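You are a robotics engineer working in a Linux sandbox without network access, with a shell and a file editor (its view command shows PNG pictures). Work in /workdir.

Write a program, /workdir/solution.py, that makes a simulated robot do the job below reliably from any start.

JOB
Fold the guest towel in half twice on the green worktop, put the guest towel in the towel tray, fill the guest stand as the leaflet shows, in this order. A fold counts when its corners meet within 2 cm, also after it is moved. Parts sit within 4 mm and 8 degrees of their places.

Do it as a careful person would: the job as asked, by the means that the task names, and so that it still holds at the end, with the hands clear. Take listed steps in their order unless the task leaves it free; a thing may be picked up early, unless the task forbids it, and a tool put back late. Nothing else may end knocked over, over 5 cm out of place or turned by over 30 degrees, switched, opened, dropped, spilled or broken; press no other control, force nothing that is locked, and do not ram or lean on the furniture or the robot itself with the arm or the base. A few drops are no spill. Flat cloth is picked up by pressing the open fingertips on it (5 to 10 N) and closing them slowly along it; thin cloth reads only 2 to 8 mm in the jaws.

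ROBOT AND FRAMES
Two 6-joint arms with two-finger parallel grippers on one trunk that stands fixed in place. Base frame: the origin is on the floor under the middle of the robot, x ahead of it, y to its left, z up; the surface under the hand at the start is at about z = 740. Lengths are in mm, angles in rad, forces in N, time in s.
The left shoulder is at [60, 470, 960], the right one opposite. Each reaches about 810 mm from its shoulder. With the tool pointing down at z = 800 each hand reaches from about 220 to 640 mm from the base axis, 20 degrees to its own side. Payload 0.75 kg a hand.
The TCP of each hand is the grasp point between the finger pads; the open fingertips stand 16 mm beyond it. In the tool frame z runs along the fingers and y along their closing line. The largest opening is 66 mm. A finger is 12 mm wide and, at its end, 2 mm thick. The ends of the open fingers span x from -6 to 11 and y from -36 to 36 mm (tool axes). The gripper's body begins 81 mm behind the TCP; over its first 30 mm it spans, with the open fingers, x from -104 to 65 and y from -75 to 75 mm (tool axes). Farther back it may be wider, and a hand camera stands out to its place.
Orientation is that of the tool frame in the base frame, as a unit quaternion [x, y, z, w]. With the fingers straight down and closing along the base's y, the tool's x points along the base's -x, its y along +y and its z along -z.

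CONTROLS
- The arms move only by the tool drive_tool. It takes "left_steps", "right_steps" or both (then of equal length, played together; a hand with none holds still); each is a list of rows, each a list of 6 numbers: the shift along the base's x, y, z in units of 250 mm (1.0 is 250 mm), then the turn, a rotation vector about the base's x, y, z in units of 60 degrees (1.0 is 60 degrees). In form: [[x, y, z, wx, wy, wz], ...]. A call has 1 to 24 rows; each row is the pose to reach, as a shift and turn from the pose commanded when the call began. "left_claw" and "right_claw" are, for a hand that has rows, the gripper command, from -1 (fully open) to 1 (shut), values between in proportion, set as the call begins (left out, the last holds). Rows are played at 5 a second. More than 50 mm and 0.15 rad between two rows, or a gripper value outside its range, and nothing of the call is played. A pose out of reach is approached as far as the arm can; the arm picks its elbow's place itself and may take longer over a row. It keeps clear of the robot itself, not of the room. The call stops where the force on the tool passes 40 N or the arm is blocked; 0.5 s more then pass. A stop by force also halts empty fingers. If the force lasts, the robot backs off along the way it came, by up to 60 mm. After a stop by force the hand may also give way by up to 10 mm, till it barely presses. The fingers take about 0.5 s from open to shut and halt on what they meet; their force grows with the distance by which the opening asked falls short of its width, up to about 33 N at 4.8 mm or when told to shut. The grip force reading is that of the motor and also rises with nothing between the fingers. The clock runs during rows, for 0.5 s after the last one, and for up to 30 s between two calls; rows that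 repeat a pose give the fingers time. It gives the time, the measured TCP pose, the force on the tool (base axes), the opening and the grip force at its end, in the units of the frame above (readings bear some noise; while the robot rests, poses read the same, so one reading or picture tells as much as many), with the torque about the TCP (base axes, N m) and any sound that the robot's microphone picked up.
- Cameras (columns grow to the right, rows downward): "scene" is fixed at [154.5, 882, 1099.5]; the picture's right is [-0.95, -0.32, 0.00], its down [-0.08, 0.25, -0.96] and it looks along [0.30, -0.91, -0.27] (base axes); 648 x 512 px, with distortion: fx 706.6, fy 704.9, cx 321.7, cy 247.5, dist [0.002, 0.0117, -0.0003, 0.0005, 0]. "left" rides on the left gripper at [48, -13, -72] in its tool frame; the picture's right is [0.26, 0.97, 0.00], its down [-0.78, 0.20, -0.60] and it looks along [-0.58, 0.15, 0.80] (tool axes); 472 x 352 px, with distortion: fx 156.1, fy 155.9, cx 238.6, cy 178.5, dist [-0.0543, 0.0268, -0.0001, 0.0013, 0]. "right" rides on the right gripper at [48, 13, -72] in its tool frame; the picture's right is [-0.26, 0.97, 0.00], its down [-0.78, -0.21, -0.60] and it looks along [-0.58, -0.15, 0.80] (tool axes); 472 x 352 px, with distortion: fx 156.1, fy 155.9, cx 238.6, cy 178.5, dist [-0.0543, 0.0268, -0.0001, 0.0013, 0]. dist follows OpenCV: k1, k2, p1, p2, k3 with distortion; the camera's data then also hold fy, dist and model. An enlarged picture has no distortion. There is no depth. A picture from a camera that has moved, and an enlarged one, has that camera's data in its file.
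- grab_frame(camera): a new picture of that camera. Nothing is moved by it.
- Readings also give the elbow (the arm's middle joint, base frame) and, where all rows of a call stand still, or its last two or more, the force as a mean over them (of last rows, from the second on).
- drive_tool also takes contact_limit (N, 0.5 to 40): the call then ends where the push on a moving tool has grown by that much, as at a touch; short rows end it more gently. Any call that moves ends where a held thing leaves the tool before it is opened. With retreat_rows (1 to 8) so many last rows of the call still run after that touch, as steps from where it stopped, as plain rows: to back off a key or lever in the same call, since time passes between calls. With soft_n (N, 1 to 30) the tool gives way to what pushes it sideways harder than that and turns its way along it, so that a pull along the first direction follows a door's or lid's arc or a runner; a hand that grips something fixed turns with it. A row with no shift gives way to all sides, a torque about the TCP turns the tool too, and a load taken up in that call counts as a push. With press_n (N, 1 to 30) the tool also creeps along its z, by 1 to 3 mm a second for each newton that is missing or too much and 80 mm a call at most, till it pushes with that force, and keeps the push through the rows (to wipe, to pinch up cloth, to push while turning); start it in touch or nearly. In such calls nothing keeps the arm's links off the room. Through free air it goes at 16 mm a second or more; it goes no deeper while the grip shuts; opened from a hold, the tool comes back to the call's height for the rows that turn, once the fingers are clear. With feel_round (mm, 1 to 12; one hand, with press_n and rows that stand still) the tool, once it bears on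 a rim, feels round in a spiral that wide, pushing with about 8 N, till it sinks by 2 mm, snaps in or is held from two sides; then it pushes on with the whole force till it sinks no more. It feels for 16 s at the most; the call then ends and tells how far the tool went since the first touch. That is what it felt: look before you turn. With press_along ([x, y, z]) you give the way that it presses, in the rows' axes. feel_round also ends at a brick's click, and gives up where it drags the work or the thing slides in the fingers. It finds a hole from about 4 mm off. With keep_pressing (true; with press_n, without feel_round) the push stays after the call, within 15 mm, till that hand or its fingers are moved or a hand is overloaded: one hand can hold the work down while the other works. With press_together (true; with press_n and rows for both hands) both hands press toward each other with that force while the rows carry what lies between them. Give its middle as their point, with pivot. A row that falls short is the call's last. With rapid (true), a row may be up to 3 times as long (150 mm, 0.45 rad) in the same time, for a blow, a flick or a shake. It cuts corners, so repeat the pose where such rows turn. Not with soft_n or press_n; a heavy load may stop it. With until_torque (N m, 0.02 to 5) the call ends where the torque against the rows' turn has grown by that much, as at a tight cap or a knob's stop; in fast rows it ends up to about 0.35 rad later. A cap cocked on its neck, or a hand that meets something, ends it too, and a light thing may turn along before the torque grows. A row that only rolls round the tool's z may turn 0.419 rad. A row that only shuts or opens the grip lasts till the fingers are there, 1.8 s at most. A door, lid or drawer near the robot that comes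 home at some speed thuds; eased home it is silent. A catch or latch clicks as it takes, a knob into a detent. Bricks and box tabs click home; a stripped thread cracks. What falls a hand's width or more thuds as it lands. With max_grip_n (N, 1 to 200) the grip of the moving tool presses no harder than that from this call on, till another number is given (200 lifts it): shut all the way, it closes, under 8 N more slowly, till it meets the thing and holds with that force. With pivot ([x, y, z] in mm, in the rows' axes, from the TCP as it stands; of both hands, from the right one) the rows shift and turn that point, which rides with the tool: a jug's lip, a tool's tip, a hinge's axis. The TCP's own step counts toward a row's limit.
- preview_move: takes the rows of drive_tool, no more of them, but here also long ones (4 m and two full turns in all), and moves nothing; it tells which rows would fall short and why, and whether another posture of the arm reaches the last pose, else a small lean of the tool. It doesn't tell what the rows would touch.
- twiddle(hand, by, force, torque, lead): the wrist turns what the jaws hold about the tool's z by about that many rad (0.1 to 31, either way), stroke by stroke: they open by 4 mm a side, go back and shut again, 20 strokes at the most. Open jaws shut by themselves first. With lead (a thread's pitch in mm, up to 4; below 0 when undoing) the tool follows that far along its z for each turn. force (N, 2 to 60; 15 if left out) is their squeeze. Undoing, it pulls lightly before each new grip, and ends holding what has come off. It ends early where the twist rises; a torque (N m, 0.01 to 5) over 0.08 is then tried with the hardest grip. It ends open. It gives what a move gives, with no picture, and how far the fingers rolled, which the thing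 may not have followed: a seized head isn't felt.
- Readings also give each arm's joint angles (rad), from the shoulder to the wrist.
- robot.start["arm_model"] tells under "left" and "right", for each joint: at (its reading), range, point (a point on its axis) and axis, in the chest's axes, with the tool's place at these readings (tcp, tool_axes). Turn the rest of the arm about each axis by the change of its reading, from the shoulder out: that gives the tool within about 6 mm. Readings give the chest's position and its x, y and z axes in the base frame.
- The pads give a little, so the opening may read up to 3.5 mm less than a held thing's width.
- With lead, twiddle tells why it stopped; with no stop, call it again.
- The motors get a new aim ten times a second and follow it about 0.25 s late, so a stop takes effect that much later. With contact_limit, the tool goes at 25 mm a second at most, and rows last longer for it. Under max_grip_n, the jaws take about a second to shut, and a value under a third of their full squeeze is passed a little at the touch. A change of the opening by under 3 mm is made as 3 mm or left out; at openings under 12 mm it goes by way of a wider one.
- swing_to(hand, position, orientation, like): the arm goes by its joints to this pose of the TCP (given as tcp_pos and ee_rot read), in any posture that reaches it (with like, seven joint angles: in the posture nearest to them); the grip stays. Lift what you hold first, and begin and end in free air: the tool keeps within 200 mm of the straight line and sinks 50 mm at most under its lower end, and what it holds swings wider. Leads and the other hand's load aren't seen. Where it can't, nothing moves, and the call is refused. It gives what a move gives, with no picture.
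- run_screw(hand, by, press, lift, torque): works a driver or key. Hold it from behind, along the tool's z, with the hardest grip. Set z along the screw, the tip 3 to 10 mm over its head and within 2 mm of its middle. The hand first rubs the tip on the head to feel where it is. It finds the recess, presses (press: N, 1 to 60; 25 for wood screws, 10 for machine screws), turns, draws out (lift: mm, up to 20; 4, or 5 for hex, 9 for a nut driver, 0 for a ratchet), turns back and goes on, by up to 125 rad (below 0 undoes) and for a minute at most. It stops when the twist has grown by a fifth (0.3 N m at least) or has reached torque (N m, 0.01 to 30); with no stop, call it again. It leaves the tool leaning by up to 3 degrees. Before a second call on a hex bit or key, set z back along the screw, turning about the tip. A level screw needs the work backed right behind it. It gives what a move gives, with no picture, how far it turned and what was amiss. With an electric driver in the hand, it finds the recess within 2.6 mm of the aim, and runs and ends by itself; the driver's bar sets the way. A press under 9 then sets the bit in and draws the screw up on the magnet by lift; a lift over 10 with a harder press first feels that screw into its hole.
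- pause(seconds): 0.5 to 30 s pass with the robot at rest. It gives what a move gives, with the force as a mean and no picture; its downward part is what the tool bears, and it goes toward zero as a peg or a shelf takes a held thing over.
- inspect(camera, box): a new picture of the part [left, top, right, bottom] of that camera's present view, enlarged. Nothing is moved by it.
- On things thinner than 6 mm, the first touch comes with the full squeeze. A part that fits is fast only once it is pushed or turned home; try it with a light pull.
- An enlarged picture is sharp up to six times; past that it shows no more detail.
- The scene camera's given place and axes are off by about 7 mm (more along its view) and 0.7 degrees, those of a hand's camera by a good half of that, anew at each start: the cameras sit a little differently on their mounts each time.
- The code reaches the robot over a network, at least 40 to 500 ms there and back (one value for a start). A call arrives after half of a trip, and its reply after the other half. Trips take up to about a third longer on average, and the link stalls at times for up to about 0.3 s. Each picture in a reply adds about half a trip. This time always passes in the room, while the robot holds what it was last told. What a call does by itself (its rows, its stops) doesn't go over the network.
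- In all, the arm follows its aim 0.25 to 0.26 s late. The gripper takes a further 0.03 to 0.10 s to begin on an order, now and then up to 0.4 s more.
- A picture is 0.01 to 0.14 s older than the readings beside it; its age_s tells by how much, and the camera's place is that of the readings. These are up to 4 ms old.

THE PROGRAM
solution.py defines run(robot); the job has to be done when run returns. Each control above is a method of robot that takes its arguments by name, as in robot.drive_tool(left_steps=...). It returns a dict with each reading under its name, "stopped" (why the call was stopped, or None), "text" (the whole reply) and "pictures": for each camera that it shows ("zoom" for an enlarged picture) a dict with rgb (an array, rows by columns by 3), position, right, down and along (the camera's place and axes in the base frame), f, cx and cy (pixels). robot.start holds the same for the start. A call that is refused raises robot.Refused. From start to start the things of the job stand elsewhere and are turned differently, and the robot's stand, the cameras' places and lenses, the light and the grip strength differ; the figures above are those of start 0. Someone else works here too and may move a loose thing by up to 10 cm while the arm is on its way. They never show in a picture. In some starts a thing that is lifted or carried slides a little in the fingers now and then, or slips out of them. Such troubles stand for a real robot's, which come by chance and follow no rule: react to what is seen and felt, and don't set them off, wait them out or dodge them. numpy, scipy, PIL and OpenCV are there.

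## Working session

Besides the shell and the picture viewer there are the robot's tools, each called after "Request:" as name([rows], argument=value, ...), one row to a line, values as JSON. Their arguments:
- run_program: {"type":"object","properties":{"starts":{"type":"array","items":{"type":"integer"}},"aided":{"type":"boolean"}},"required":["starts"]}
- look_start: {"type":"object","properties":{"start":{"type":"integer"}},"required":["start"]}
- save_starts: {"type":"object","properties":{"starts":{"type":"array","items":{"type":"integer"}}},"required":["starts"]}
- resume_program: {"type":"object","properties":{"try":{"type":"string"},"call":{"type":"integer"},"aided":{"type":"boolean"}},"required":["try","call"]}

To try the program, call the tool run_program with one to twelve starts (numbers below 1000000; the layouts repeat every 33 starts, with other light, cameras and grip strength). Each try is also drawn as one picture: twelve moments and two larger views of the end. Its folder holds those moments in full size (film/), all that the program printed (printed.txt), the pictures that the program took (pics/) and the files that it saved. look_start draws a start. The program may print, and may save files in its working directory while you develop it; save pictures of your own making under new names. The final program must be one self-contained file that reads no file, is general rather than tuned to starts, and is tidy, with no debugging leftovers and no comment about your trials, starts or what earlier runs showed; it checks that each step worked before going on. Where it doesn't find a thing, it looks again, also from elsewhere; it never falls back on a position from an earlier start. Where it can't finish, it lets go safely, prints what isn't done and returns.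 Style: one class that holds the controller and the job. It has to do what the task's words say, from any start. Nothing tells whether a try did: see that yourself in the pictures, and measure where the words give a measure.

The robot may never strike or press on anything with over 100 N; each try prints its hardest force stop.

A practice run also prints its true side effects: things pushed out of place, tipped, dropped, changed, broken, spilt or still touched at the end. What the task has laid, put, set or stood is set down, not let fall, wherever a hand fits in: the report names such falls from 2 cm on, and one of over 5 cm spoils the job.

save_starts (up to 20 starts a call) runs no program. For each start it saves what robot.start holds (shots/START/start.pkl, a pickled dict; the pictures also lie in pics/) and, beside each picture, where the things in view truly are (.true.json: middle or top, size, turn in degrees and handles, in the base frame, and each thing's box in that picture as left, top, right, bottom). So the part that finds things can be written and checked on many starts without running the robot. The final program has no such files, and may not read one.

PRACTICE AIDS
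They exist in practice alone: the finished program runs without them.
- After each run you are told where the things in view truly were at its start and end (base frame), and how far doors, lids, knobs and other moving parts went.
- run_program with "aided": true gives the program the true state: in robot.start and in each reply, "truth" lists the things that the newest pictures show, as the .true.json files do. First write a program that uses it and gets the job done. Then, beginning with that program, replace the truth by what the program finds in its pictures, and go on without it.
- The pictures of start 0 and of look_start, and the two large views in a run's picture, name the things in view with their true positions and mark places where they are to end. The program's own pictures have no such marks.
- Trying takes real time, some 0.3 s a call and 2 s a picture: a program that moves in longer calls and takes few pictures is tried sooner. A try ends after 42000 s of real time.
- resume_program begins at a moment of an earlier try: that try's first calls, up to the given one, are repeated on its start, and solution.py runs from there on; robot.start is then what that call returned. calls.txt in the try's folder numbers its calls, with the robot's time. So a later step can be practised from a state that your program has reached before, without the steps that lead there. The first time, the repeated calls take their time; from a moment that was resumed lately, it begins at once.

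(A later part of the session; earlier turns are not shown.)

```bash
cd /workdir; cat src/40_cloth_vision.py; cat dev/w1.py dev/tl.py dev/h.py dev/build.sh dev/o.sh
```

```text
    # ------------------------------------------------------------------ seeing the towel

    def towel_outline(self, view, z=CLOTH):
        """The towel's outline at height z, anticlockwise in 2 mm steps, and where it is seen against something else."""
        mask = np.isin(view.labels, [LABEL[name] for name in ("orange", "red", "wood")])
        for thing in self.things.values():
            if thing.known and set(thing.colours) & {"red", "wood", "yellow"}:
                pos, rot = self.place_of(thing)
                if (pos - view.pos) @ view.rot[2] > 60:
                    mask &= ~grow(paint(mask.shape, [project(view, pos + piece @ rot.T) for piece in thing.pieces]), 2)
        cells = np.indices(MAP_SHAPE).transpose(1, 2, 0)
        seen = (np.dstack([from_cells(cells), np.full(MAP_SHAPE, z)]) - view.pos) @ view.rot.T
        pixels = np.clip(seen[..., :2] / np.maximum(seen[..., 2:], 1e-3) * view.focal + view.centre, -9, 9000)
        labels = sample(view.labels, pixels, outside=LABEL["hidden"])
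        cover = sample(cv2.GaussianBlur(mask.astype(np.float32), (0, 0), 0.7), pixels, True)
        patches, count = ndimage.label(cv2.morphologyEx((cover > 0.5).astype(np.uint8), cv2.MORPH_OPEN, np.ones((2, 2))))
        near = length(from_cells(cells) - view.pos[:2]) < 2.2 * (view.pos[2] - z)
        worth = ndimage.sum(near & (labels == LABEL["orange"]), patches, np.arange(count + 1)) * (np.arange(count + 1) > 0)
        if worth.max() * CELL ** 2 < 2500:
            return None
        patch = grow(patches == worth.argmax(), 2)
        fine = cv2.resize(cover * patch, None, fx=2, fy=2) > 0.5
        contours = cv2.findContours(fine.astype(np.uint8), cv2.RETR_EXTERNAL, cv2.CHAIN_APPROX_NONE)[0]
        points = from_cells(max(contours, key=len)[:, 0, ::-1] / 2 - 0.25)
        points = ndimage.gaussian_filter1d(points, 1.0, axis=0, mode="wrap")
        points = np.vstack([points, points[0]])
        way = np.r_[0, np.cumsum(length(np.diff(points, axis=0)))]
        points = np.stack([np.interp(np.arange(0, way[-1], 2.0), way, column) for column in points.T], 1)
        hidden = grow(labels == LABEL["hidden"], 3.5)
        clear = sample(hidden.astype(np.uint8), to_cells(points)[None, :, ::-1], outside=1)[0] == 0
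        return Bag(points=points, clear=clear, mask=(cover > 0.5) & patch, hidden=hidden,
                   shade=sample(view.tone[..., 2].astype(np.float32), pixels, True))

    @staticmethod
    def flat_corners(outline):
        """The outline's right-angled corners, best first. A low `flaw` means straight edges and even shade."""
        points, count = outline.points, len(outline.points)
        ahead, behind = (unit(np.roll(points, -k, 0) - points) for k in (14, -14))
        sharpness = (ahead * behind).sum(1) - 9 * (ahead[:, 0] * behind[:, 1] < ahead[:, 1] * behind[:, 0])
        corners = []
        for i in np.nonzero((sharpness == ndimage.maximum_filter1d(sharpness, 21, mode="wrap")) & (sharpness > -0.5))[0]:
            lines, bends = [], []
            for side in (1, -1):
                index = (i + side * np.arange(3, 23)) % count
                index = index[:np.argmin(np.r_[outline.clear[index], False])]
                if len(index) < 12:
                    break
                near = points[index]
                way = np.linalg.svd(near - near.mean(0))[2][0]
                way = way * np.sign(way @ (near[-1] - near[0]))
                lines.append((near.mean(0), way)), bends.append(np.std(near @ [-way[1], way[0]]))
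            if len(lines) < 2:
                continue
            (a, u), (b, v) = lines
            skew = abs(np.arcsin(np.clip(u @ v, -1, 1)))
            if skew > 0.6:
                continue
            tip = a + u * np.linalg.solve(np.c_[u, -v], b - a)[0]
            grid = np.stack(np.meshgrid(np.arange(5, 56, 2.0), np.arange(5, 56, 2.0)), -1).reshape(-1, 2)
            grid = grid[length(grid) < 62]
            cells = to_cells(tip + grid @ np.array([u, v]))[None, :, ::-1]
            free = sample(outline.hidden.astype(np.uint8), cells)[0] == 0
            shade = sample(cv2.GaussianBlur(outline.shade, (0, 0), 1.0), cells, True)[0][free]
            uneven = np.std(shade) if free.mean() > 0.5 else 0.1
            flaw = skew / 0.12 + max(bends) / 0.8 + uneven / 0.025 + length(tip - points[i]) / 4
            corners.append(Bag(tip=at(tip, TABLE), inward=unit(at(u + v, 0)), flaw=flaw))
        return sorted(corners, key=lambda corner: corner.flaw)

    @staticmethod
    def corner_near(outline, guess, edges, within):
        """The corner close to a guess whose edges run off in these two directions, or None."""
        if outline is None:
            return None
        local = (outline.points[outline.clear] - guess[:2]) @ edges[:, :2].T
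        near = local[length(local) < within + 15]
        if not len(near):
            return None
        tip = near[near.sum(1).argmin()].copy()
        for k in (0, 1, 0, 1):
            across, along = (local - tip).T[[k, 1 - k]]
            band = (along > 12) & (along < 36) & (np.abs(across) < 0.8 * along)
            if band.sum() < 4:
                return None
            tip[k] += np.median(across[band])
        return at(guess + tip @ edges, TABLE) if length(tip) < within else None

    def see_towel(self, hand, z=CLOTH):
        """Takes a picture, brings the map up to date with it and returns the towel's outline."""
        outline = self.towel_outline(self.look(hand, THINGS), z)
        if outline is not None:
            self.ground.towel = largest(outline.mask | self.ground.towel & outline.hidden)
        return outline

    def see_corners(self, hem, within, sense=1):
        """Each hand's corner of a hem, or None. With sense 1 the cloth lies beyond the hem, with -1 before it."""
        ahead, left = heading(hem.way), heading(hem.way + np.pi / 2)
        return [self.corner_near(self.see_towel(hand), hem.middle + left * side * hem.width / 2,
                                 np.array([ahead * sense, -left * side]), within) for hand, side in SIDES.items()]

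    @staticmethod
    def hem_between(left, right):
        return Bag(middle=(left + right) / 2, way=bearing(left - right) - np.pi / 2, width=length(left - right))

    def sheet(self, outlines, way):
        """The smallest rectangle round the towel as these outlines have it, its first axis close to a heading."""
        outlines = [outline for outline in outlines if outline is not None]
        if not outlines:
            raise Trouble("the towel isn't to be seen")
        mask = np.any([one.mask for one in outlines], 0) & np.all([one.mask | one.hidden for one in outlines], 0)
        points = MAP_POINTS[largest(ndimage.binary_opening(mask, np.ones((3, 3))))]
        if len(points) < 100:
            raise Trouble("the pictures of the towel disagree")
        middle, _, angle = cv2.minAreaRect(points.astype(np.float32))
        way += wrap(np.radians(angle) - way, np.pi / 2)
        size = np.ptp(points @ turn(UP * way)[:2, :2], axis=0)
        return Bag(middle=at(middle, TABLE), way=way, size=size, fill=len(points) * CELL ** 2 / size.prod())

    def lowest_ray(self, top):
        """The left camera's place, and its ray to the lowest point of the towel that hangs from `top`."""
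        view = self.picture("left")
        warm = (view.tone[..., 0] > 0.5) & (view.tone[..., 1] < 0.1) & (view.tone[..., 2] > -2.6)
        patches, _ = ndimage.label(ndimage.binary_opening(warm, np.ones((3, 3))))
        plumb = project(view, top + box_points((-25, 0, 25), 0, -np.arange(80, 340, 10.0)))
        hits = sample(patches.astype(np.float32), plumb[None])[0].astype(int)
        if not hits.any():
            raise Trouble("the hanging towel isn't to be seen")
        pixels = np.argwhere(patches == np.bincount(hits[hits > 0]).argmax())[:, ::-1]
        rays = unit(np.c_[(pixels - view.centre) / view.focal, np.ones(len(pixels))] @ view.rot)
        return view.pos, unit(rays[np.argsort(rays[:, 2])[:6]].mean(0))
def exp(x):
    j=begin(x); notes(j); j.bench=j.choose_bench(); print(fmt(j.bench))
    j.clear_bench()
    j.lift_heap(); j.take_lowest_corner(); j.take_second_corner()
    j.stow(j.fold_twice(j.spread_out()))
    j.rest(*HANDS)
def truth(x,name):
    import h as H
    return x.truths.get(H.NAME.get(name,name),{})
def C(j): return j.F(j.robot.corners())
def intool(j,h,r=90):
    return {k:((c-j.pose(h)[0])@j.pose(h)[1]).round(0).tolist() for k,c in enumerate(C(j)) if length(c-j.pose(h)[0])<r}
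def snap(j,tag,P=(380,-150,850),r=260,cams=()):
    x=j.robot; x.szoom(np.array(P),r)
    for c in cams: x.grab_frame(camera=c)
    print(x.tag(),tag,C(j).round(0).astype(int).tolist(),'L',j.pose('left')[0].round(0),j.width('left'),'R',j.pose('right')[0].round(0),j.width('right'))
def begin(x):
    import h as H
    j=Job(x); x.job=j; j.calibrate_fingers(); j.survey(); j.F=H.frame(j); return j
def variant():
    import os
    f='/workdir/dev/var.txt'; v=open(f).read().split()
    if os.getcwd().startswith('/workdir/runs'): open(f,'w').write(' '.join(v[1:]+v[:1]))
    print('variant',v[0]); return eval('dict(%s)'%v[0])
def watch(j):
    x=j.robot; rl=j.release; fh=j.fit_held
    def release(h,p):
        n=j.held[h].thing.name
        try: rl(h,p)
        finally: T=truth(x,n); print('   true',len(x.log),T.get('foot_top_z',[0])[0],T.get('tilt',0))
    def fit(v,h):
        fh(v,h); print('   held',(h.debug[0]*[1,1,1,57,1]).round(1),h.debug[1],'%.2f %.2f'%h.debug[2:4],j.width(v.camera))
    j.release=release; j.fit_held=fit
def fmt(v):
    if isinstance(v,Bag): return '{'+' '.join(k[:3]+'='+fmt(w) for k,w in vars(v).items())+'}'
    if isinstance(v,(list,tuple)) or isinstance(v,np.ndarray) and v.ndim: return '['+','.join(map(fmt,v))+']'
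    if isinstance(v,(float,np.floating)): return '%.0f'%v if abs(v)>=10 else '%.1f'%v if abs(v)>=1.5 else '%.2g'%round(v,2)
    return str(v)
def notes(j,V={}):
    x=j.robot; j.V=V
    def note(tag,*a,pic=True):
        if pic:
            x.szoom(j.bench.middle+UP*max(30,(j.pose('right')[0][2]-740)/2),250)
            if tag in('pinched','missed','took','end'): [x.grab_frame(camera=h) for h in HANDS if j.width(h)<30]
        B=lambda p:((np.array(p)-j.bench.middle)@turn(UP*j.bench.way)).round().astype(int)
        if tag in('hover','back'): a=[[None if c is None else B(c)[:2] for c in a[0]]]
        if tag=='tip': c=C(j); a=[a[0]-c[c[:,2].argmin()],j.pose('right')[0][2]-a[0][2]]
        s=' '.join(map(fmt,a))
        if 'truth' in x.start and tag not in('pressed','tip'):
            s+=' '+(' '.join(h[0]+fmt(j.width(h))+str(intool(j,h,75)).replace('.0','').replace(' ','') for h in HANDS if j.width(h)<30) if tag in('pinched','missed','took') else 'C'+fmt(B(C(j))))
        print(len(x.log),'t%d'%j.state['clock'],tag,s)
    j.note=note
"""dev harness: logging proxy, replay and truth helpers"""
import pickle, time, glob, os, numpy as np, cv2, traceback
np.set_printoptions(suppress=True,precision=1,linewidth=220)
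def strip(r):
    r=dict(r); r['pictures']={c:dict({k:v for k,v in p.items() if k!='rgb'},png=cv2.imencode('.png',p['rgb'])[1]) for c,p in r.get('pictures',{}).items()}
    return r
def unstrip(r):
    r=dict(r); r['pictures']={c:(dict(p,rgb=cv2.imdecode(p['png'],1)) if 'png' in p else p) for c,p in r.get('pictures',{}).items()}
    return r
class EndOfLog(BaseException): pass
def rundir(n):
    a,_,b=str(n).partition('_')
    return glob.glob(f'/workdir/runs/{int(a):03d}_start{b or chr(42)}')[0]
class Proxy:
    def __init__(s,robot,replay=None,upto=None):
        s.live=robot; s.log=[]; s.old=[]; s.t0=time.time(); s.state=None
        s.Refused=robot.Refused if robot is not None else RuntimeError
        if replay:
            st,log=pickle.load(open(rundir(replay)+'/log.pkl','rb')); s.start=unstrip(st); s.old=log[:upto]
        else: s.start=robot.start
        s.last=s.state=s.start; s.truths={}; s.note(s.start)
    def note(s,r):
        for t in r.get('truth',[]): s.truths.setdefault(t['name'],{}).update(t)
    def __getattr__(s,name):
        def f(**k):
            n=len(s.log)
            if n<len(s.old):
                if s.old[n][0]!=name: print('REPLAY DIVERGED at',n+1,s.old[n][0],name); raise EndOfLog
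                r=unstrip(s.old[n][2]); k=s.old[n][1]
            elif s.live is None: raise EndOfLog
            else: r=getattr(s.live,name)(**k)
            if 'clock' in r: s.state=r
            s.last=r; s.note(r)
            s.log.append((name,k,strip(r),None,{a:b for a,b in s.state.items() if a not in('pictures','truth','text')}))
            if 'out of reach' in r.get('text','') and s.__dict__.setdefault('shorts',0)<6: s.shorts+=1; print('  SHORT',n+1,[t[:1]+t[t.index('(row'):].replace('(1 is at the shoulder)','')[:80] for t in r['text'].split('\n') if 'out of reach' in t and '(row' in t])
            if r.get('stopped'): print('  STOP',n+1,r['stopped'][11:75])
            return r
        return f
    def save(s): pickle.dump((strip(s.start),s.log),open('log.pkl','wb'))
    def tag(s): return '[%d t%.0f r%.0f]'%(len(s.log),s.state['clock'],time.time()-s.t0)
    def corners(s): return np.array(s.truths['guest towel']['own_corners'])
    def tw(s,tag=''):
        t=s.truths['guest towel']; print(s.tag(),tag,'towel',np.array(t['own_corners']).astype(int).tolist(),t['lies_open'],{k:v for k,v in t.items() if k not in('own_corners','lies_open','name','corners','centre','top_z','box')} or '')
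        return s.corners()
    def szoom(s,P,r=250):
        p=s.start['pictures']['scene']; q=np.array([p['right'],p['down'],p['along']])@(np.array(P)-p['position']); u=q[:2]/q[2]*p['f']+[p['cx'],p['cy']]; w=r*p['f']/q[2]
        b=np.clip([u[0]-w*1.26,u[1]-w,u[0]+w*1.26,u[1]+w],0,[648,512,648,512])
        return s.inspect(camera='scene',box=[int(v) for v in b])
def harness(robot,fn,replay=None,upto=None):
    import sys,io
    x=Proxy(robot,replay,upto); out=sys.stdout; sys.stdout=open('out.txt','w',buffering=1)
    try: fn(x)
    except Exception: traceback.print_exc(file=sys.stdout)
    finally:
        print(x.tag(),'end'); sys.stdout=out; x.save()

NAME={'stand':'guest stand','tray':'towel tray','soap':'wrapped guest soap','tumbler':'guest tumbler'}
def frame(j):
    """function mapping true positions into the program's frame"""
    A=[];B=[]
    for n,t in j.things.items():
        tt=j.robot.truths.get(NAME.get(n,n))
        if t.known and tt: A.append(j.estimate[t.slots[:2]]); B.append(tt.get('centre',tt.get('top'))[:2])
    A=np.array(A);B=np.array(B); k=np.linalg.norm(A-B-np.median(A-B,0),axis=1)<10; A=A[k];B=B[k]
    a=A-A.mean(0); b=B-B.mean(0); th=np.arctan2((b[:,0]*a[:,1]-b[:,1]*a[:,0]).sum(),(a*b).sum())
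    R=cv2.Rodrigues(np.array([0,0,th]))[0]
    return lambda P:(np.array(P,float)-np.r_[B.mean(0),0])@R.T+np.r_[A.mean(0),0]
#!/bin/bash
# build.sh experiment.py [replay upto]
cd /workdir; cat src/[0-8]*.py > dev/job.py
( cat src/[0-8]*.py; echo; echo; cat dev/tl.py dev/$1; echo "
def run(robot):
    import sys; sys.path.insert(0,'/workdir/dev'); import h
    h.harness(robot,exp,${2:+'$2'}${2:+,}$3)" ) > solution.py
python3 -c "import ast;ast.parse(open('/workdir/solution.py').read())"
#!/bin/bash
for f in /workdir/runs/$(printf %03d $1)_start${2:-*}/out.txt; do echo "== $f" | sed 's/.*runs.//'; sed 's/np.float64//g;s/np.int64//g;s/\.0\([],]\)/\1/g;s/, /,/g' $f | cut -c1-${W:-170} | awk '/SHORT/{n++; if(n>3) next} {print}' | tail -n ${N:-60}; done
```

```bash
cd /workdir; cat src/20_vision.py
```

```text
    # ------------------------------------------------------------------ pictures

    def picture(self, camera, box=None):
        if box is None:
            return self.develop(camera, self.call("grab_frame", camera=camera)["pictures"][camera])
        return self.develop(camera, self.call("inspect", camera=camera, box=[int(v) for v in box])["pictures"]["zoom"])

    def develop(self, camera, picture):
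        """A picture without distortion, its colours named, with what places its camera."""
        focal = np.array([picture["f"], picture.get("fy", picture["f"])])
        view = Bag(camera=camera, focal=focal, centre=np.array([picture["cx"], picture["cy"]]), jitter=np.zeros(6),
                   told_pos=np.array(picture["position"], float), seen=set(),
                   told_rot=turn(rotvec(np.array([picture[axis] for axis in ("right", "down", "along")]))))
        rgb = picture["rgb"].astype(np.float32)
        if "dist" in picture:
            matrix = np.array([[focal[0], 0, view.centre[0]], [0, focal[1], view.centre[1]], [0, 0, 1]])
            rgb = cv2.undistort(rgb, matrix, np.array(picture["dist"], float))
        light = np.log(cv2.GaussianBlur(rgb, (0, 0), 0.8) + 3)
        tone = np.dstack([light[..., 0] - light[..., 1], light[..., 2] - light[..., 1], light.mean(2)])
        green = self.worktop_green(view, tone)
        view.tone = tone - green
        view.labels = self.name_colours(view.tone)
        red, mid, blue = np.exp(light - np.r_[green[0], 0, green[1]] - green[2]).astype(np.float32).transpose(2, 0, 1)
        view.mix = np.dstack([red - mid, blue - mid, (red + mid + blue) / 3])
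        view.lever = np.zeros((6, len(self.estimate)))
        if camera in HANDS:
            view.joints = self.joints(camera)
            view.pivot, view.tool, jac = self.chain(camera, view.joints)
            view.told_pos += view.tool @ self.arms[camera].mount
            view.lever[:, CAMERA_SLOTS[camera]] = self.error_model(view.tool, jac)
        else:
            view.pivot = view.told_pos
            view.lever[:, CAMERA_SLOTS[camera]] = np.eye(6)
        return self.aim(view)

    def aim(self, view, estimate=None):
        error = view.lever @ (self.estimate if estimate is None else estimate) + view.jitter
        spin = turn(error[3:])
        view.rot, view.pos = view.told_rot @ spin.T, view.pivot + error[:3] + spin @ (view.told_pos - view.pivot)
        return view

    def worktop_green(self, view, tone):
        """The worktop's tone in this picture. At first it is the commonest one in front of the robot."""
        if view.camera not in self.green:
            told = Bag(pos=view.told_pos, rot=view.told_rot, focal=view.focal, centre=view.centre)
            grid = np.stack(np.meshgrid(np.arange(300, 620, 12.0), np.arange(-400, 400, 12.0), TABLE), -1)[:, :, 0]
            tones = sample(tone, project(told, grid)).reshape(-1, 3)
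            tones = tones[tones[:, 2] > 3.9]
            self.green[view.camera] = tones[(length(tones[:, None, :2] - tones[:, :2]) < 0.04).sum(1).argmax()]
        tones, green = tone[::3, ::3].reshape(-1, 3), self.green[view.camera]
        for reach in (0.7, 0.5, 0.5):
            alike = (np.abs(tones - green) < (0.05, 0.05, reach)).all(1)
            if alike.mean() > 0.04:
                green = np.median(tones[alike], 0)
        return green

    @staticmethod
    def name_colours(tone):
        hue = tone[..., :2]
        gaps = []
        for first, last in np.array(list(COLOURS.values()), np.float32):
            along = np.clip((hue - first) @ (last - first) / ((last - first) ** 2).sum(), 0, 1)
            gaps.append(((hue - first - along[..., None] * (last - first)) ** 2).sum(-1))
        labels = np.argmin(gaps, 0).astype(np.uint8)
        limit = np.select([labels == LABEL["pale"], labels == LABEL["green"]], [-0.42, -0.95], -1.5)
        dark = tone[..., 2] < limit
        labels[dark] = LABEL["dark"]
        patches, _ = ndimage.label(cv2.morphologyEx(dark.astype(np.uint8), cv2.MORPH_OPEN, np.ones((4, 4))))
        rim = np.unique(np.r_[patches[1], patches[-2], patches[:, 1], patches[:, -2]])
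        labels[grow(np.isin(patches, rim[rim > 0]), 1.5)] = LABEL["hidden"]
        return labels

    @staticmethod
    def from_above(view, z=TABLE):
        """The picture's colour labels on the map, as if all lay at height z."""
        ground = np.c_[view.rot[:, :2] * CELL, view.rot @ (at(MAP_CORNER, z) - view.pos)]
        seen = np.indices(MAP_SHAPE).transpose(1, 2, 0) @ ground[:, :2].T + ground[:, 2]
        pixels = seen[..., :2] / np.maximum(seen[..., 2:], 1e-3) * view.focal + view.centre
        return sample(view.labels, np.clip(pixels, -9, 9000), outside=LABEL["hidden"])

    def find_mount(self, hand, sightings):
        """Where the hand's camera really sits, from the fingertips' corners at several openings."""
        rays, offsets = [], []
        for view, opening in sightings:
            rot, pos = view.told_rot @ view.tool, (view.told_pos - view.pivot) @ view.tool
            told = Bag(rot=rot, pos=pos, focal=view.focal, centre=view.centre)
            rows, columns = np.nonzero(grow(view.labels == LABEL["hidden"], 3) & (view.tone[..., 2] < -0.75))
            pixels = np.c_[columns, rows]
            for side in (-1, 1):
                corner = np.array([6.0, side * (opening / 2 + 0.3), TIP])
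                outward = np.array([-0.6 * side, -0.8])
                near = pixels[length(pixels - project(told, corner)) < 0.11 * view.focal[0]]
                if len(near):
                    pixel = near[np.argmax(near @ outward)] + 0.5 * outward
                    ray = unit(np.r_[(pixel - view.centre) / view.focal, 1.0] @ rot)
                    rays.append(np.eye(3) - np.outer(ray, ray))
                    offsets.append(rays[-1] @ (corner - pos))
        shift, trust = np.zeros(3), np.ones(len(rays))
        for scale in (4, 2, 1, 0.7, 0.7):
            shift = np.linalg.solve(np.tensordot(trust, rays, 1) + 0.003 * np.eye(3), trust @ offsets)
            trust = 1 / (1 + (length(rays @ shift - offsets) / scale) ** 2) ** 2
        self.arms[hand].mount += shift
        for view, _ in sightings:
            view.told_pos += view.tool @ shift
        return trust.sum() > 0.55 * 2 * len(sightings)

    # ------------------------------------------------------------------ finding things

    def place_of(self, thing, estimate=None):
        x, y, yaw = (self.estimate if estimate is None else estimate)[thing.slots]
        return np.array([x, y, thing.base]), turn(UP * yaw)

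    def assume(self, thing, place, doubt):
        self.estimate[thing.slots] = *place.pos[:2], place.yaw
        self.spread[thing.slots], self.spread[:, thing.slots] = 0, 0
        self.spread[thing.slots, thing.slots] = np.square([doubt, doubt, doubt / 40])
        thing.base, thing.known = place.pos[2], True

    def reseat(self):
        """Takes the parts in the stand to be where the stand has them."""
        for thing in self.things.values():
            if thing.seated:
                self.assume(thing, self.seat_of(thing), 1.5)

    def shows(self, view, thing):
        """Whether the picture has the thing's colours where it is thought to be."""
        pos, rot = self.place_of(thing)
        labels = view.labels[paint(view.labels.shape, [project(view, pos + piece @ rot.T) for piece in thing.pieces])]
        own, alike = (np.isin(labels, [LABEL[name] for name in names]).sum()
                      for names in (thing.colours, thing.colours + thing.trim + thing.blends + thing.load))
        return min(own / 0.2, alike / 0.65) >= (labels != LABEL["hidden"]).sum() - 20

    def match(self, view, above, thing, guess, yaws):
        """Slides the thing's outline over the map near a guess. Returns its best score and place."""
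        def worth(*values):
            table = np.full(len(LABEL), values[0], np.float32)
            for names, value in zip((thing.trim + thing.blends + thing.load, thing.colours, ["green"], ["hidden"]), values[1:]):
                table[[LABEL[name] for name in names]] = value
            return table

        best = (-1.0, None)
        for yaw in yaws:
            shadows = [to_cells(on_level(view, project(view, at(guess, thing.base) + piece @ turn(UP * yaw).T), TABLE))
                       for piece in thing.pieces]
            low = np.vstack(shadows).min(0).astype(int) - 6
            size = np.vstack(shadows).max(0).astype(int) + 7 - low
            if size.max() > 260:
                break
            inside = paint(size, [(shadow - low)[:, ::-1] for shadow in shadows])
            around = grow(inside, 5) & ~grow(inside, 1)
            slack = 8 + size.max() // 5
            window = sample(above, (np.indices(size + 2 * slack).T + low - slack)[..., ::-1], outside=LABEL["hidden"]).T
            scores = sum(cv2.matchTemplate(table[window], (mask * share / mask.sum()).astype(np.float32), cv2.TM_CCORR)
                         for table, mask, share in ((worth(-0.3, 0.5, 1, -1, 0), inside, 0.65),
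                                                    (worth(0, -0.1, -1, 1, 0), around, 0.35)))
            cell = np.array(np.unravel_index(scores.argmax(), scores.shape))
            if scores.max() > best[0]:
                shrink = 1 - (thing.base + thing.pieces[-1][-1, 2] / 2 - TABLE) / (view.pos[2] - TABLE)
                best = (scores.max(), np.r_[guess[:2] + (cell - slack) * CELL * shrink, yaw])
        return best

    def spot(self, view, above, thing):
        """The best match of a thing among the patches of its colour."""
        mask = np.isin(above, [LABEL[name] for name in thing.colours]).astype(np.uint8)
        mask = cv2.morphologyEx(mask, cv2.MORPH_OPEN, np.ones((3, 3)))
        count, _, stats, middles = cv2.connectedComponentsWithStats(mask)
        points = np.vstack(thing.pieces)
        width, depth, height = np.ptp(points, axis=0)
        best = (-1.0, None)
        for area, middle in zip(stats[1:, 4] * CELL ** 2, from_cells(middles[1:, ::-1])):
            rise = (thing.base + height / 2 - TABLE) / (view.pos[2] - TABLE)
            slope = length(middle - view.pos[:2]) / (view.pos[2] - TABLE)
            expected = (width * depth + width * height * slope) / (1 - rise) ** 2
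            if rise > 0.7 or slope > 3.5 or not 0.15 < area / expected < 2.5:
                continue
            guess = middle + (view.pos[:2] - middle) * rise
            found = self.match(view, above, thing, guess, np.arange(-np.pi, 0, 0.2) if thing.turns else [0.0])
            if found[0] > 0.3:
                yaws = found[1][2] + np.arange(-0.12, 0.13, 0.04) if thing.turns else [0.0]
                best = max(best, self.match(view, above, thing, found[1], yaws), key=lambda pair: pair[0])
        return best

    def edges(self, view, thing, pos, rot, reach, cover, lenience=0.0):
        """Searches across the thing's outline for its edges in the picture.

        Returns the outline's points in the thing's frame, their normals in the picture, the pixels of their
        edges, which of them are rims of pockets, and the share of the visible outline that was found.
        """
        pieces = thing.pieces
        if thing.seated and thing.seat[0] == "stand":
            pieces = [np.c_[piece[:, :2], np.maximum(piece[:, 2], STAND_TOP - POCKET_FLOOR)] for piece in pieces]
        hulls = [project(view, pos + piece @ rot.T) for piece in pieces]
        points, normals, pocket = [], [], []
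        for i, piece in enumerate(pieces + thing.pockets):
            pixels = project(view, pos + piece @ rot.T)
            order = cv2.convexHull(pixels.astype(np.float32), returnPoints=False)[:, 0]
            order = np.r_[order, order[0]]
            sides = np.diff(pixels[order], axis=0)
            way = np.r_[0, np.cumsum(length(sides) + 1e-9)]
            stops = np.linspace(0, way[-1], int(np.clip(way[-1] / 3, 12, 40 if i else 90)), endpoint=False)
            local = np.stack([np.interp(stops, way, column) for column in piece[order].T], 1)
            outward = unit(sides[np.searchsorted(way, stops, "right") - 1] @ [[0, -1], [1, 0]])
            if i < len(hulls) > 1:
                beside = project(view, pos + local @ rot.T) + outward
                clear = ~sample(paint(view.labels.shape, hulls[:i] + hulls[i + 1:]).astype(np.uint8), beside[None])[0]\
                    .astype(bool)
                local, outward = local[clear], outward[clear]
            points.append(local), normals.append(outward), pocket.append(np.full(len(local), i >= len(hulls)))
        points, normals, pocket = np.vstack(points), np.vstack(normals), np.concatenate(pocket)
        pixels = project(view, pos + points @ rot.T)
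        steps = np.arange(-reach - 3, reach + 3.1, 0.5)
        lines = pixels[:, None] + steps[:, None] * normals[:, None]
        mix, labels = sample(view.mix, lines, True), sample(view.labels, lines, outside=LABEL["hidden"])
        blocked = labels == LABEL["hidden"]
        if cover is not None:
            blocked |= sample(cover.astype(np.uint8), lines) > 0
        own = np.isin(labels, [LABEL[name] for name in thing.colours + thing.trim])
        alike = own | np.isin(labels, [LABEL[name] for name in thing.blends])
        change = (mix[:, 8:-4] - mix[:, 4:-8]) / (mix[..., 2].mean(1) + 0.05)[:, None, None]
        strength = np.where(pocket[:, None], 0.6 * change[..., 2], length(change * [1, 1, 0.35]))
        free = ~(blocked[:, :-12] | blocked[:, 6:-6] | blocked[:, 12:])
        peaks = (strength == ndimage.maximum_filter1d(strength, 3, axis=1)) & alike[:, 1:-11] & free
        peaks[:, [0, -1]] = False
        worth = strength * peaks * np.where(own[:, 11:-1] == pocket[:, None], 1, lenience)
        best = (worth * (1 - 0.5 * (steps[6:-6] / reach) ** 2)).argmax(1).clip(1, len(steps) - 14)
        before, peak, after = (strength[np.arange(len(best)), best + k] for k in (-1, 0, 1))
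        found = worth[np.arange(len(best)), best] > 0.045
        offset = steps[6:-6][best] + 0.25 * (after - before) / np.maximum(2 * peak - before - after, 1e-6)
        return Bag(points=points[found], normals=normals[found], pocket=pocket[found],
                   pixels=(pixels + offset[:, None] * normals)[found],
                   share=found.sum() / max(free[:, len(steps) // 2 - 6].sum(), 1))

    @staticmethod
    def edge_misses(view, edges, pos, rot):
        """How far the edges lie outside the outline in mm, and how that falls as its points shift."""
        points = pos + edges.points @ rot.T
        seen = (points - view.pos) @ view.rot.T
        scale = np.maximum(seen[:, 2], 5.0) / view.focal[0]
        misses = ((edges.pixels - project(view, points)) * edges.normals).sum(1) * scale
        slopes = np.c_[edges.normals, -(edges.normals * seen[:, :2]).sum(1) / np.maximum(seen[:, 2], 5.0)] @ view.rot
        return points, misses, slopes, np.hypot(0.35 * scale, 0.25)

    def study(self, view, search=()):
        """Fits the things' outlines in a picture, and so corrects their places and the camera's."""
        self.reseat()
        above = self.from_above(self.aim(view))
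        size = len(self.estimate)
        prior = np.r_[self.estimate, np.zeros(6)]
        spread = np.zeros((size + 6, size + 6))
        spread[:size, :size] = self.spread
        spread[size:, size:] = np.diag(np.square([.3, .3, .3, .001, .001, .001])) * (view.camera in HANDS or 0.01)
        if view.camera in HANDS:
            arm, joints = self.arms[view.camera], CAMERA_SLOTS[view.camera][:6]
            if arm.looked_from is not None:
                spread[joints, joints] += 0.003 ** 2 * min(length(view.joints - arm.looked_from), 1.5)
            arm.looked_from = view.joints
        spotted = self.spot_all(view, above, search)
        for name, place in spotted.items():
            thing = self.things[name]
            if not thing.known:
                prior[thing.slots] = place
                spread[thing.slots], spread[:, thing.slots] = 0, 0
                spread[thing.slots, thing.slots] = 50 ** 2, 50 ** 2, 0.3 ** 2
            elif thing.turns:
                place[2] = prior[thing.slots[2]] + wrap(place[2] - prior[thing.slots[2]], np.pi)
        things = [thing for thing in self.things.values() if thing.name in spotted or thing.known]
        state, jumps = prior.copy(), {name: 20.0 for name in spotted}
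        for stage, reach in enumerate((3.5, 3.0, 2.0, 1.5)):
            places = {thing.name: self.place_of(thing, state) for thing in things}
            if stage == 0:
                places.update({name: (at(p, self.things[name].base), turn(UP * p[2])) for name, p in spotted.items()})
            found = self.all_edges(view, [t for t in things if stage > 1 or t.name in spotted], places, reach)
            for k in range(6 if stage == 0 else 3):
                state, after = self.adjust(view, found, state, prior, spread, jumps, 0 if stage + k < 4 else 1)
        self.estimate, self.spread = state[:size], after[:size, :size]
        for name, edges in found.items():
            if edges.fit > 0.5:
                self.things[name].known = True
                view.seen.add(name)
        view.fitted = found
        return view

    def spot_all(self, view, above, names):
        spotted = {}
        busy = [held.thing.name for held in self.held.values()]
        matches = {name: self.spot(view, above, self.things[name]) for name in names
                   if name not in busy and not self.things[name].seated}
        for name, (score, place) in sorted(matches.items(), key=lambda item: -item[1][0]):
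            thing = self.things[name]
            near = place is not None and length(place[:2] - self.estimate[thing.slots[:2]]) < (130 if thing.load else 45)
            needed = 0.5 if near else 0.75 if thing.known else 0.66
            if score > needed and all(length(place[:2] - other[:2]) > 22 for other in spotted.values()):
                spotted[name] = place
        return spotted

    def all_edges(self, view, things, places, reach):
        shadows = {name: [project(view, pos + piece @ rot.T) for piece in self.things[name].pieces]
                   for name, (pos, rot) in places.items() if (pos - view.pos) @ view.rot[2] > 60}
        found = {}
        for thing in things:
            if thing.name in shadows:
                pos, rot = places[thing.name]
                cover = paint(view.labels.shape, [shadow for name in shadows for shadow in shadows[name]
                                                  if name not in (thing.name, "stand", "tray")])
                pixel = view.focal[0] / length(pos - view.pos)
                edges = self.edges(view, thing, pos, rot, np.ceil(reach * np.clip(1.6 * pixel, 1, 3)), cover)
                if len(edges.points) >= 8 and edges.share > 0.4:
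                    found[thing.name] = edges
        return found

    def adjust(self, view, found, state, prior, spread, jumps, strict):
        """One Gauss-Newton step. A thing that disagrees with the rest is taken to have been moved."""
        size = len(self.estimate)
        spread, lever = spread.copy(), np.c_[view.lever, np.eye(6)]
        information, pull = np.zeros_like(spread), np.zeros(size + 6)
        for name, edges in found.items():
            thing = self.things[name]
            pos, rot = self.place_of(thing, state)
            points, misses, slopes, noise = self.edge_misses(view, edges, pos, rot)
            rows = -np.c_[slopes, np.cross(points - view.pivot - lever[:3] @ state, slopes)] @ lever
            rows[:, thing.slots] = np.c_[slopes[:, :2], np.cross(points - pos, slopes)[:, 2] * thing.turns]
            swell = np.c_[edges.pocket, ~edges.pocket] * noise[:, None]
            weights = min(1.0, (60 if thing.pockets else 14) / len(misses)) / noise ** 2
            if strict:
                close = 1 / (1 + ((misses - np.median(misses)) / noise / 2) ** 2) ** 2
                edges.fit, edges.misses = edges.share * (close > 0.25).mean(), misses
                weights = weights * close
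            weights = np.diag(weights) - (weights[:, None] * swell) @ np.linalg.solve(
                swell.T @ (weights[:, None] * swell) + np.eye(2) / 2, swell.T * weights)
            information += rows.T @ weights @ rows
            pull += rows.T @ weights @ (misses + rows @ (state - prior))
            spread[thing.slots, thing.slots] += jumps.setdefault(name, 2.0) ** 2 * np.array([1, 1, 4e-4])
        gain = np.linalg.inv(np.eye(size + 6) + information @ spread)
        force = gain @ pull
        for name in found:
            jumps[name] = max(0.3 * jumps[name] ** 2 * length(force[self.things[name].slots] * [1, 1, 0.02]), 0.05)
        state = prior + spread @ force
        view.jitter = state[size:]
        self.aim(view, state[:size])
        after = spread @ gain
        return state, (after + after.T) / 2

    @staticmethod
    def held_pose(held, slip):
        """The part's pose in the tool frame, once it has slipped forward, sideways and up, and turned on the pads."""
        rot = turn([0, held.tilt + slip[3], 0]) @ np.diag([-1.0, 1.0, -1.0]) @ turn(UP * held.yaw)
        pinch = held.pinch + turn([0, held.tilt, 0]) @ (slip[:3] * [-1, 1, -1])
        return pinch - held.thing.pinch[0] * rot[:, 2], rot

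    def fit_held(self, view, held):
        """Finds how the part sits between the fingers, and hides it in the picture."""
        inner = Bag(**{**vars(view), "pos": (view.told_pos - view.pivot) @ view.tool, "rot": view.told_rot @ view.tool})
        fingers = hand_shape(self.width(view.camera))[:FINGER_POINTS].reshape(2, -1, 3)
        cover = paint(view.labels.shape, [project(inner, finger[finger[:, 2] > -40]) for finger in fingers])
        if held.thing.colours == ["dark"]:
            inner.labels = np.where(view.labels == LABEL["hidden"], LABEL["dark"], view.labels).astype(np.uint8)
        doubt, axes = np.array([0.8, 0.5, 2, 0.015, 0.25]), turn([0, held.tilt, 0]) * [-1, 1, -1]
        fits = []
        for slide, swing in box_points((0, -7, 7), (0, -0.2, 0.2, -0.45, 0.45), 0)[:, :2]:
            slip = held.slip + [0, 0, slide, swing, 0]
            for reach in (7, 4, 2):
                edges = self.edges(inner, held.thing, *self.held_pose(held, slip), reach, cover, 0.6)
                for scale in (reach, reach / 2):
                    pos, rot = self.held_pose(held, slip)
                    points, misses, slopes, noise = self.edge_misses(inner, edges, pos, rot)
                    swings = np.cross(points - pos - held.thing.pinch[0] * rot[:, 2], slopes)[:, 1]
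                    rows, misses = np.c_[slopes @ axes, swings, np.ones(len(misses))], misses - slip[4]
                    close = 1 / (1 + (misses / noise / scale) ** 2) ** 2
                    weighted = rows.T * close / noise ** 2 * min(1, 20 / max(len(misses), 1))
                    firmness = 1 / (doubt ** 2 + 0.25 * slip ** 2)
                    slip = slip + np.linalg.solve(weighted @ rows + np.diag(firmness), weighted @ misses - slip * firmness)
            jump = length((slip - held.slip)[:4] * [1, 1, 1, 40])
            fits.append((edges.share * np.sqrt(close).sum() / max(len(close), 12) - 0.005 * jump, slip, edges))
        score, slip, edges = max(fits, key=lambda fit: fit[0])
        held.debug = (slip, len(edges.points), edges.share, score, edges.pixels, inner, cover)
        if score > (0.58 if held.thing.glossy else 0.25):
            held.slip = slip
            held.pos, held.rot = self.held_pose(held, slip)
        outline = [project(inner, held.pos + piece @ held.rot.T) for piece in held.thing.pieces]
        view.labels[grow(paint(view.labels.shape, outline), 2)] = LABEL["hidden"]

    def look(self, hand, search=()):
        view = self.picture(hand)
        if hand in self.held:
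            self.fit_held(view, self.held[hand])
        return self.study(view, search)
```

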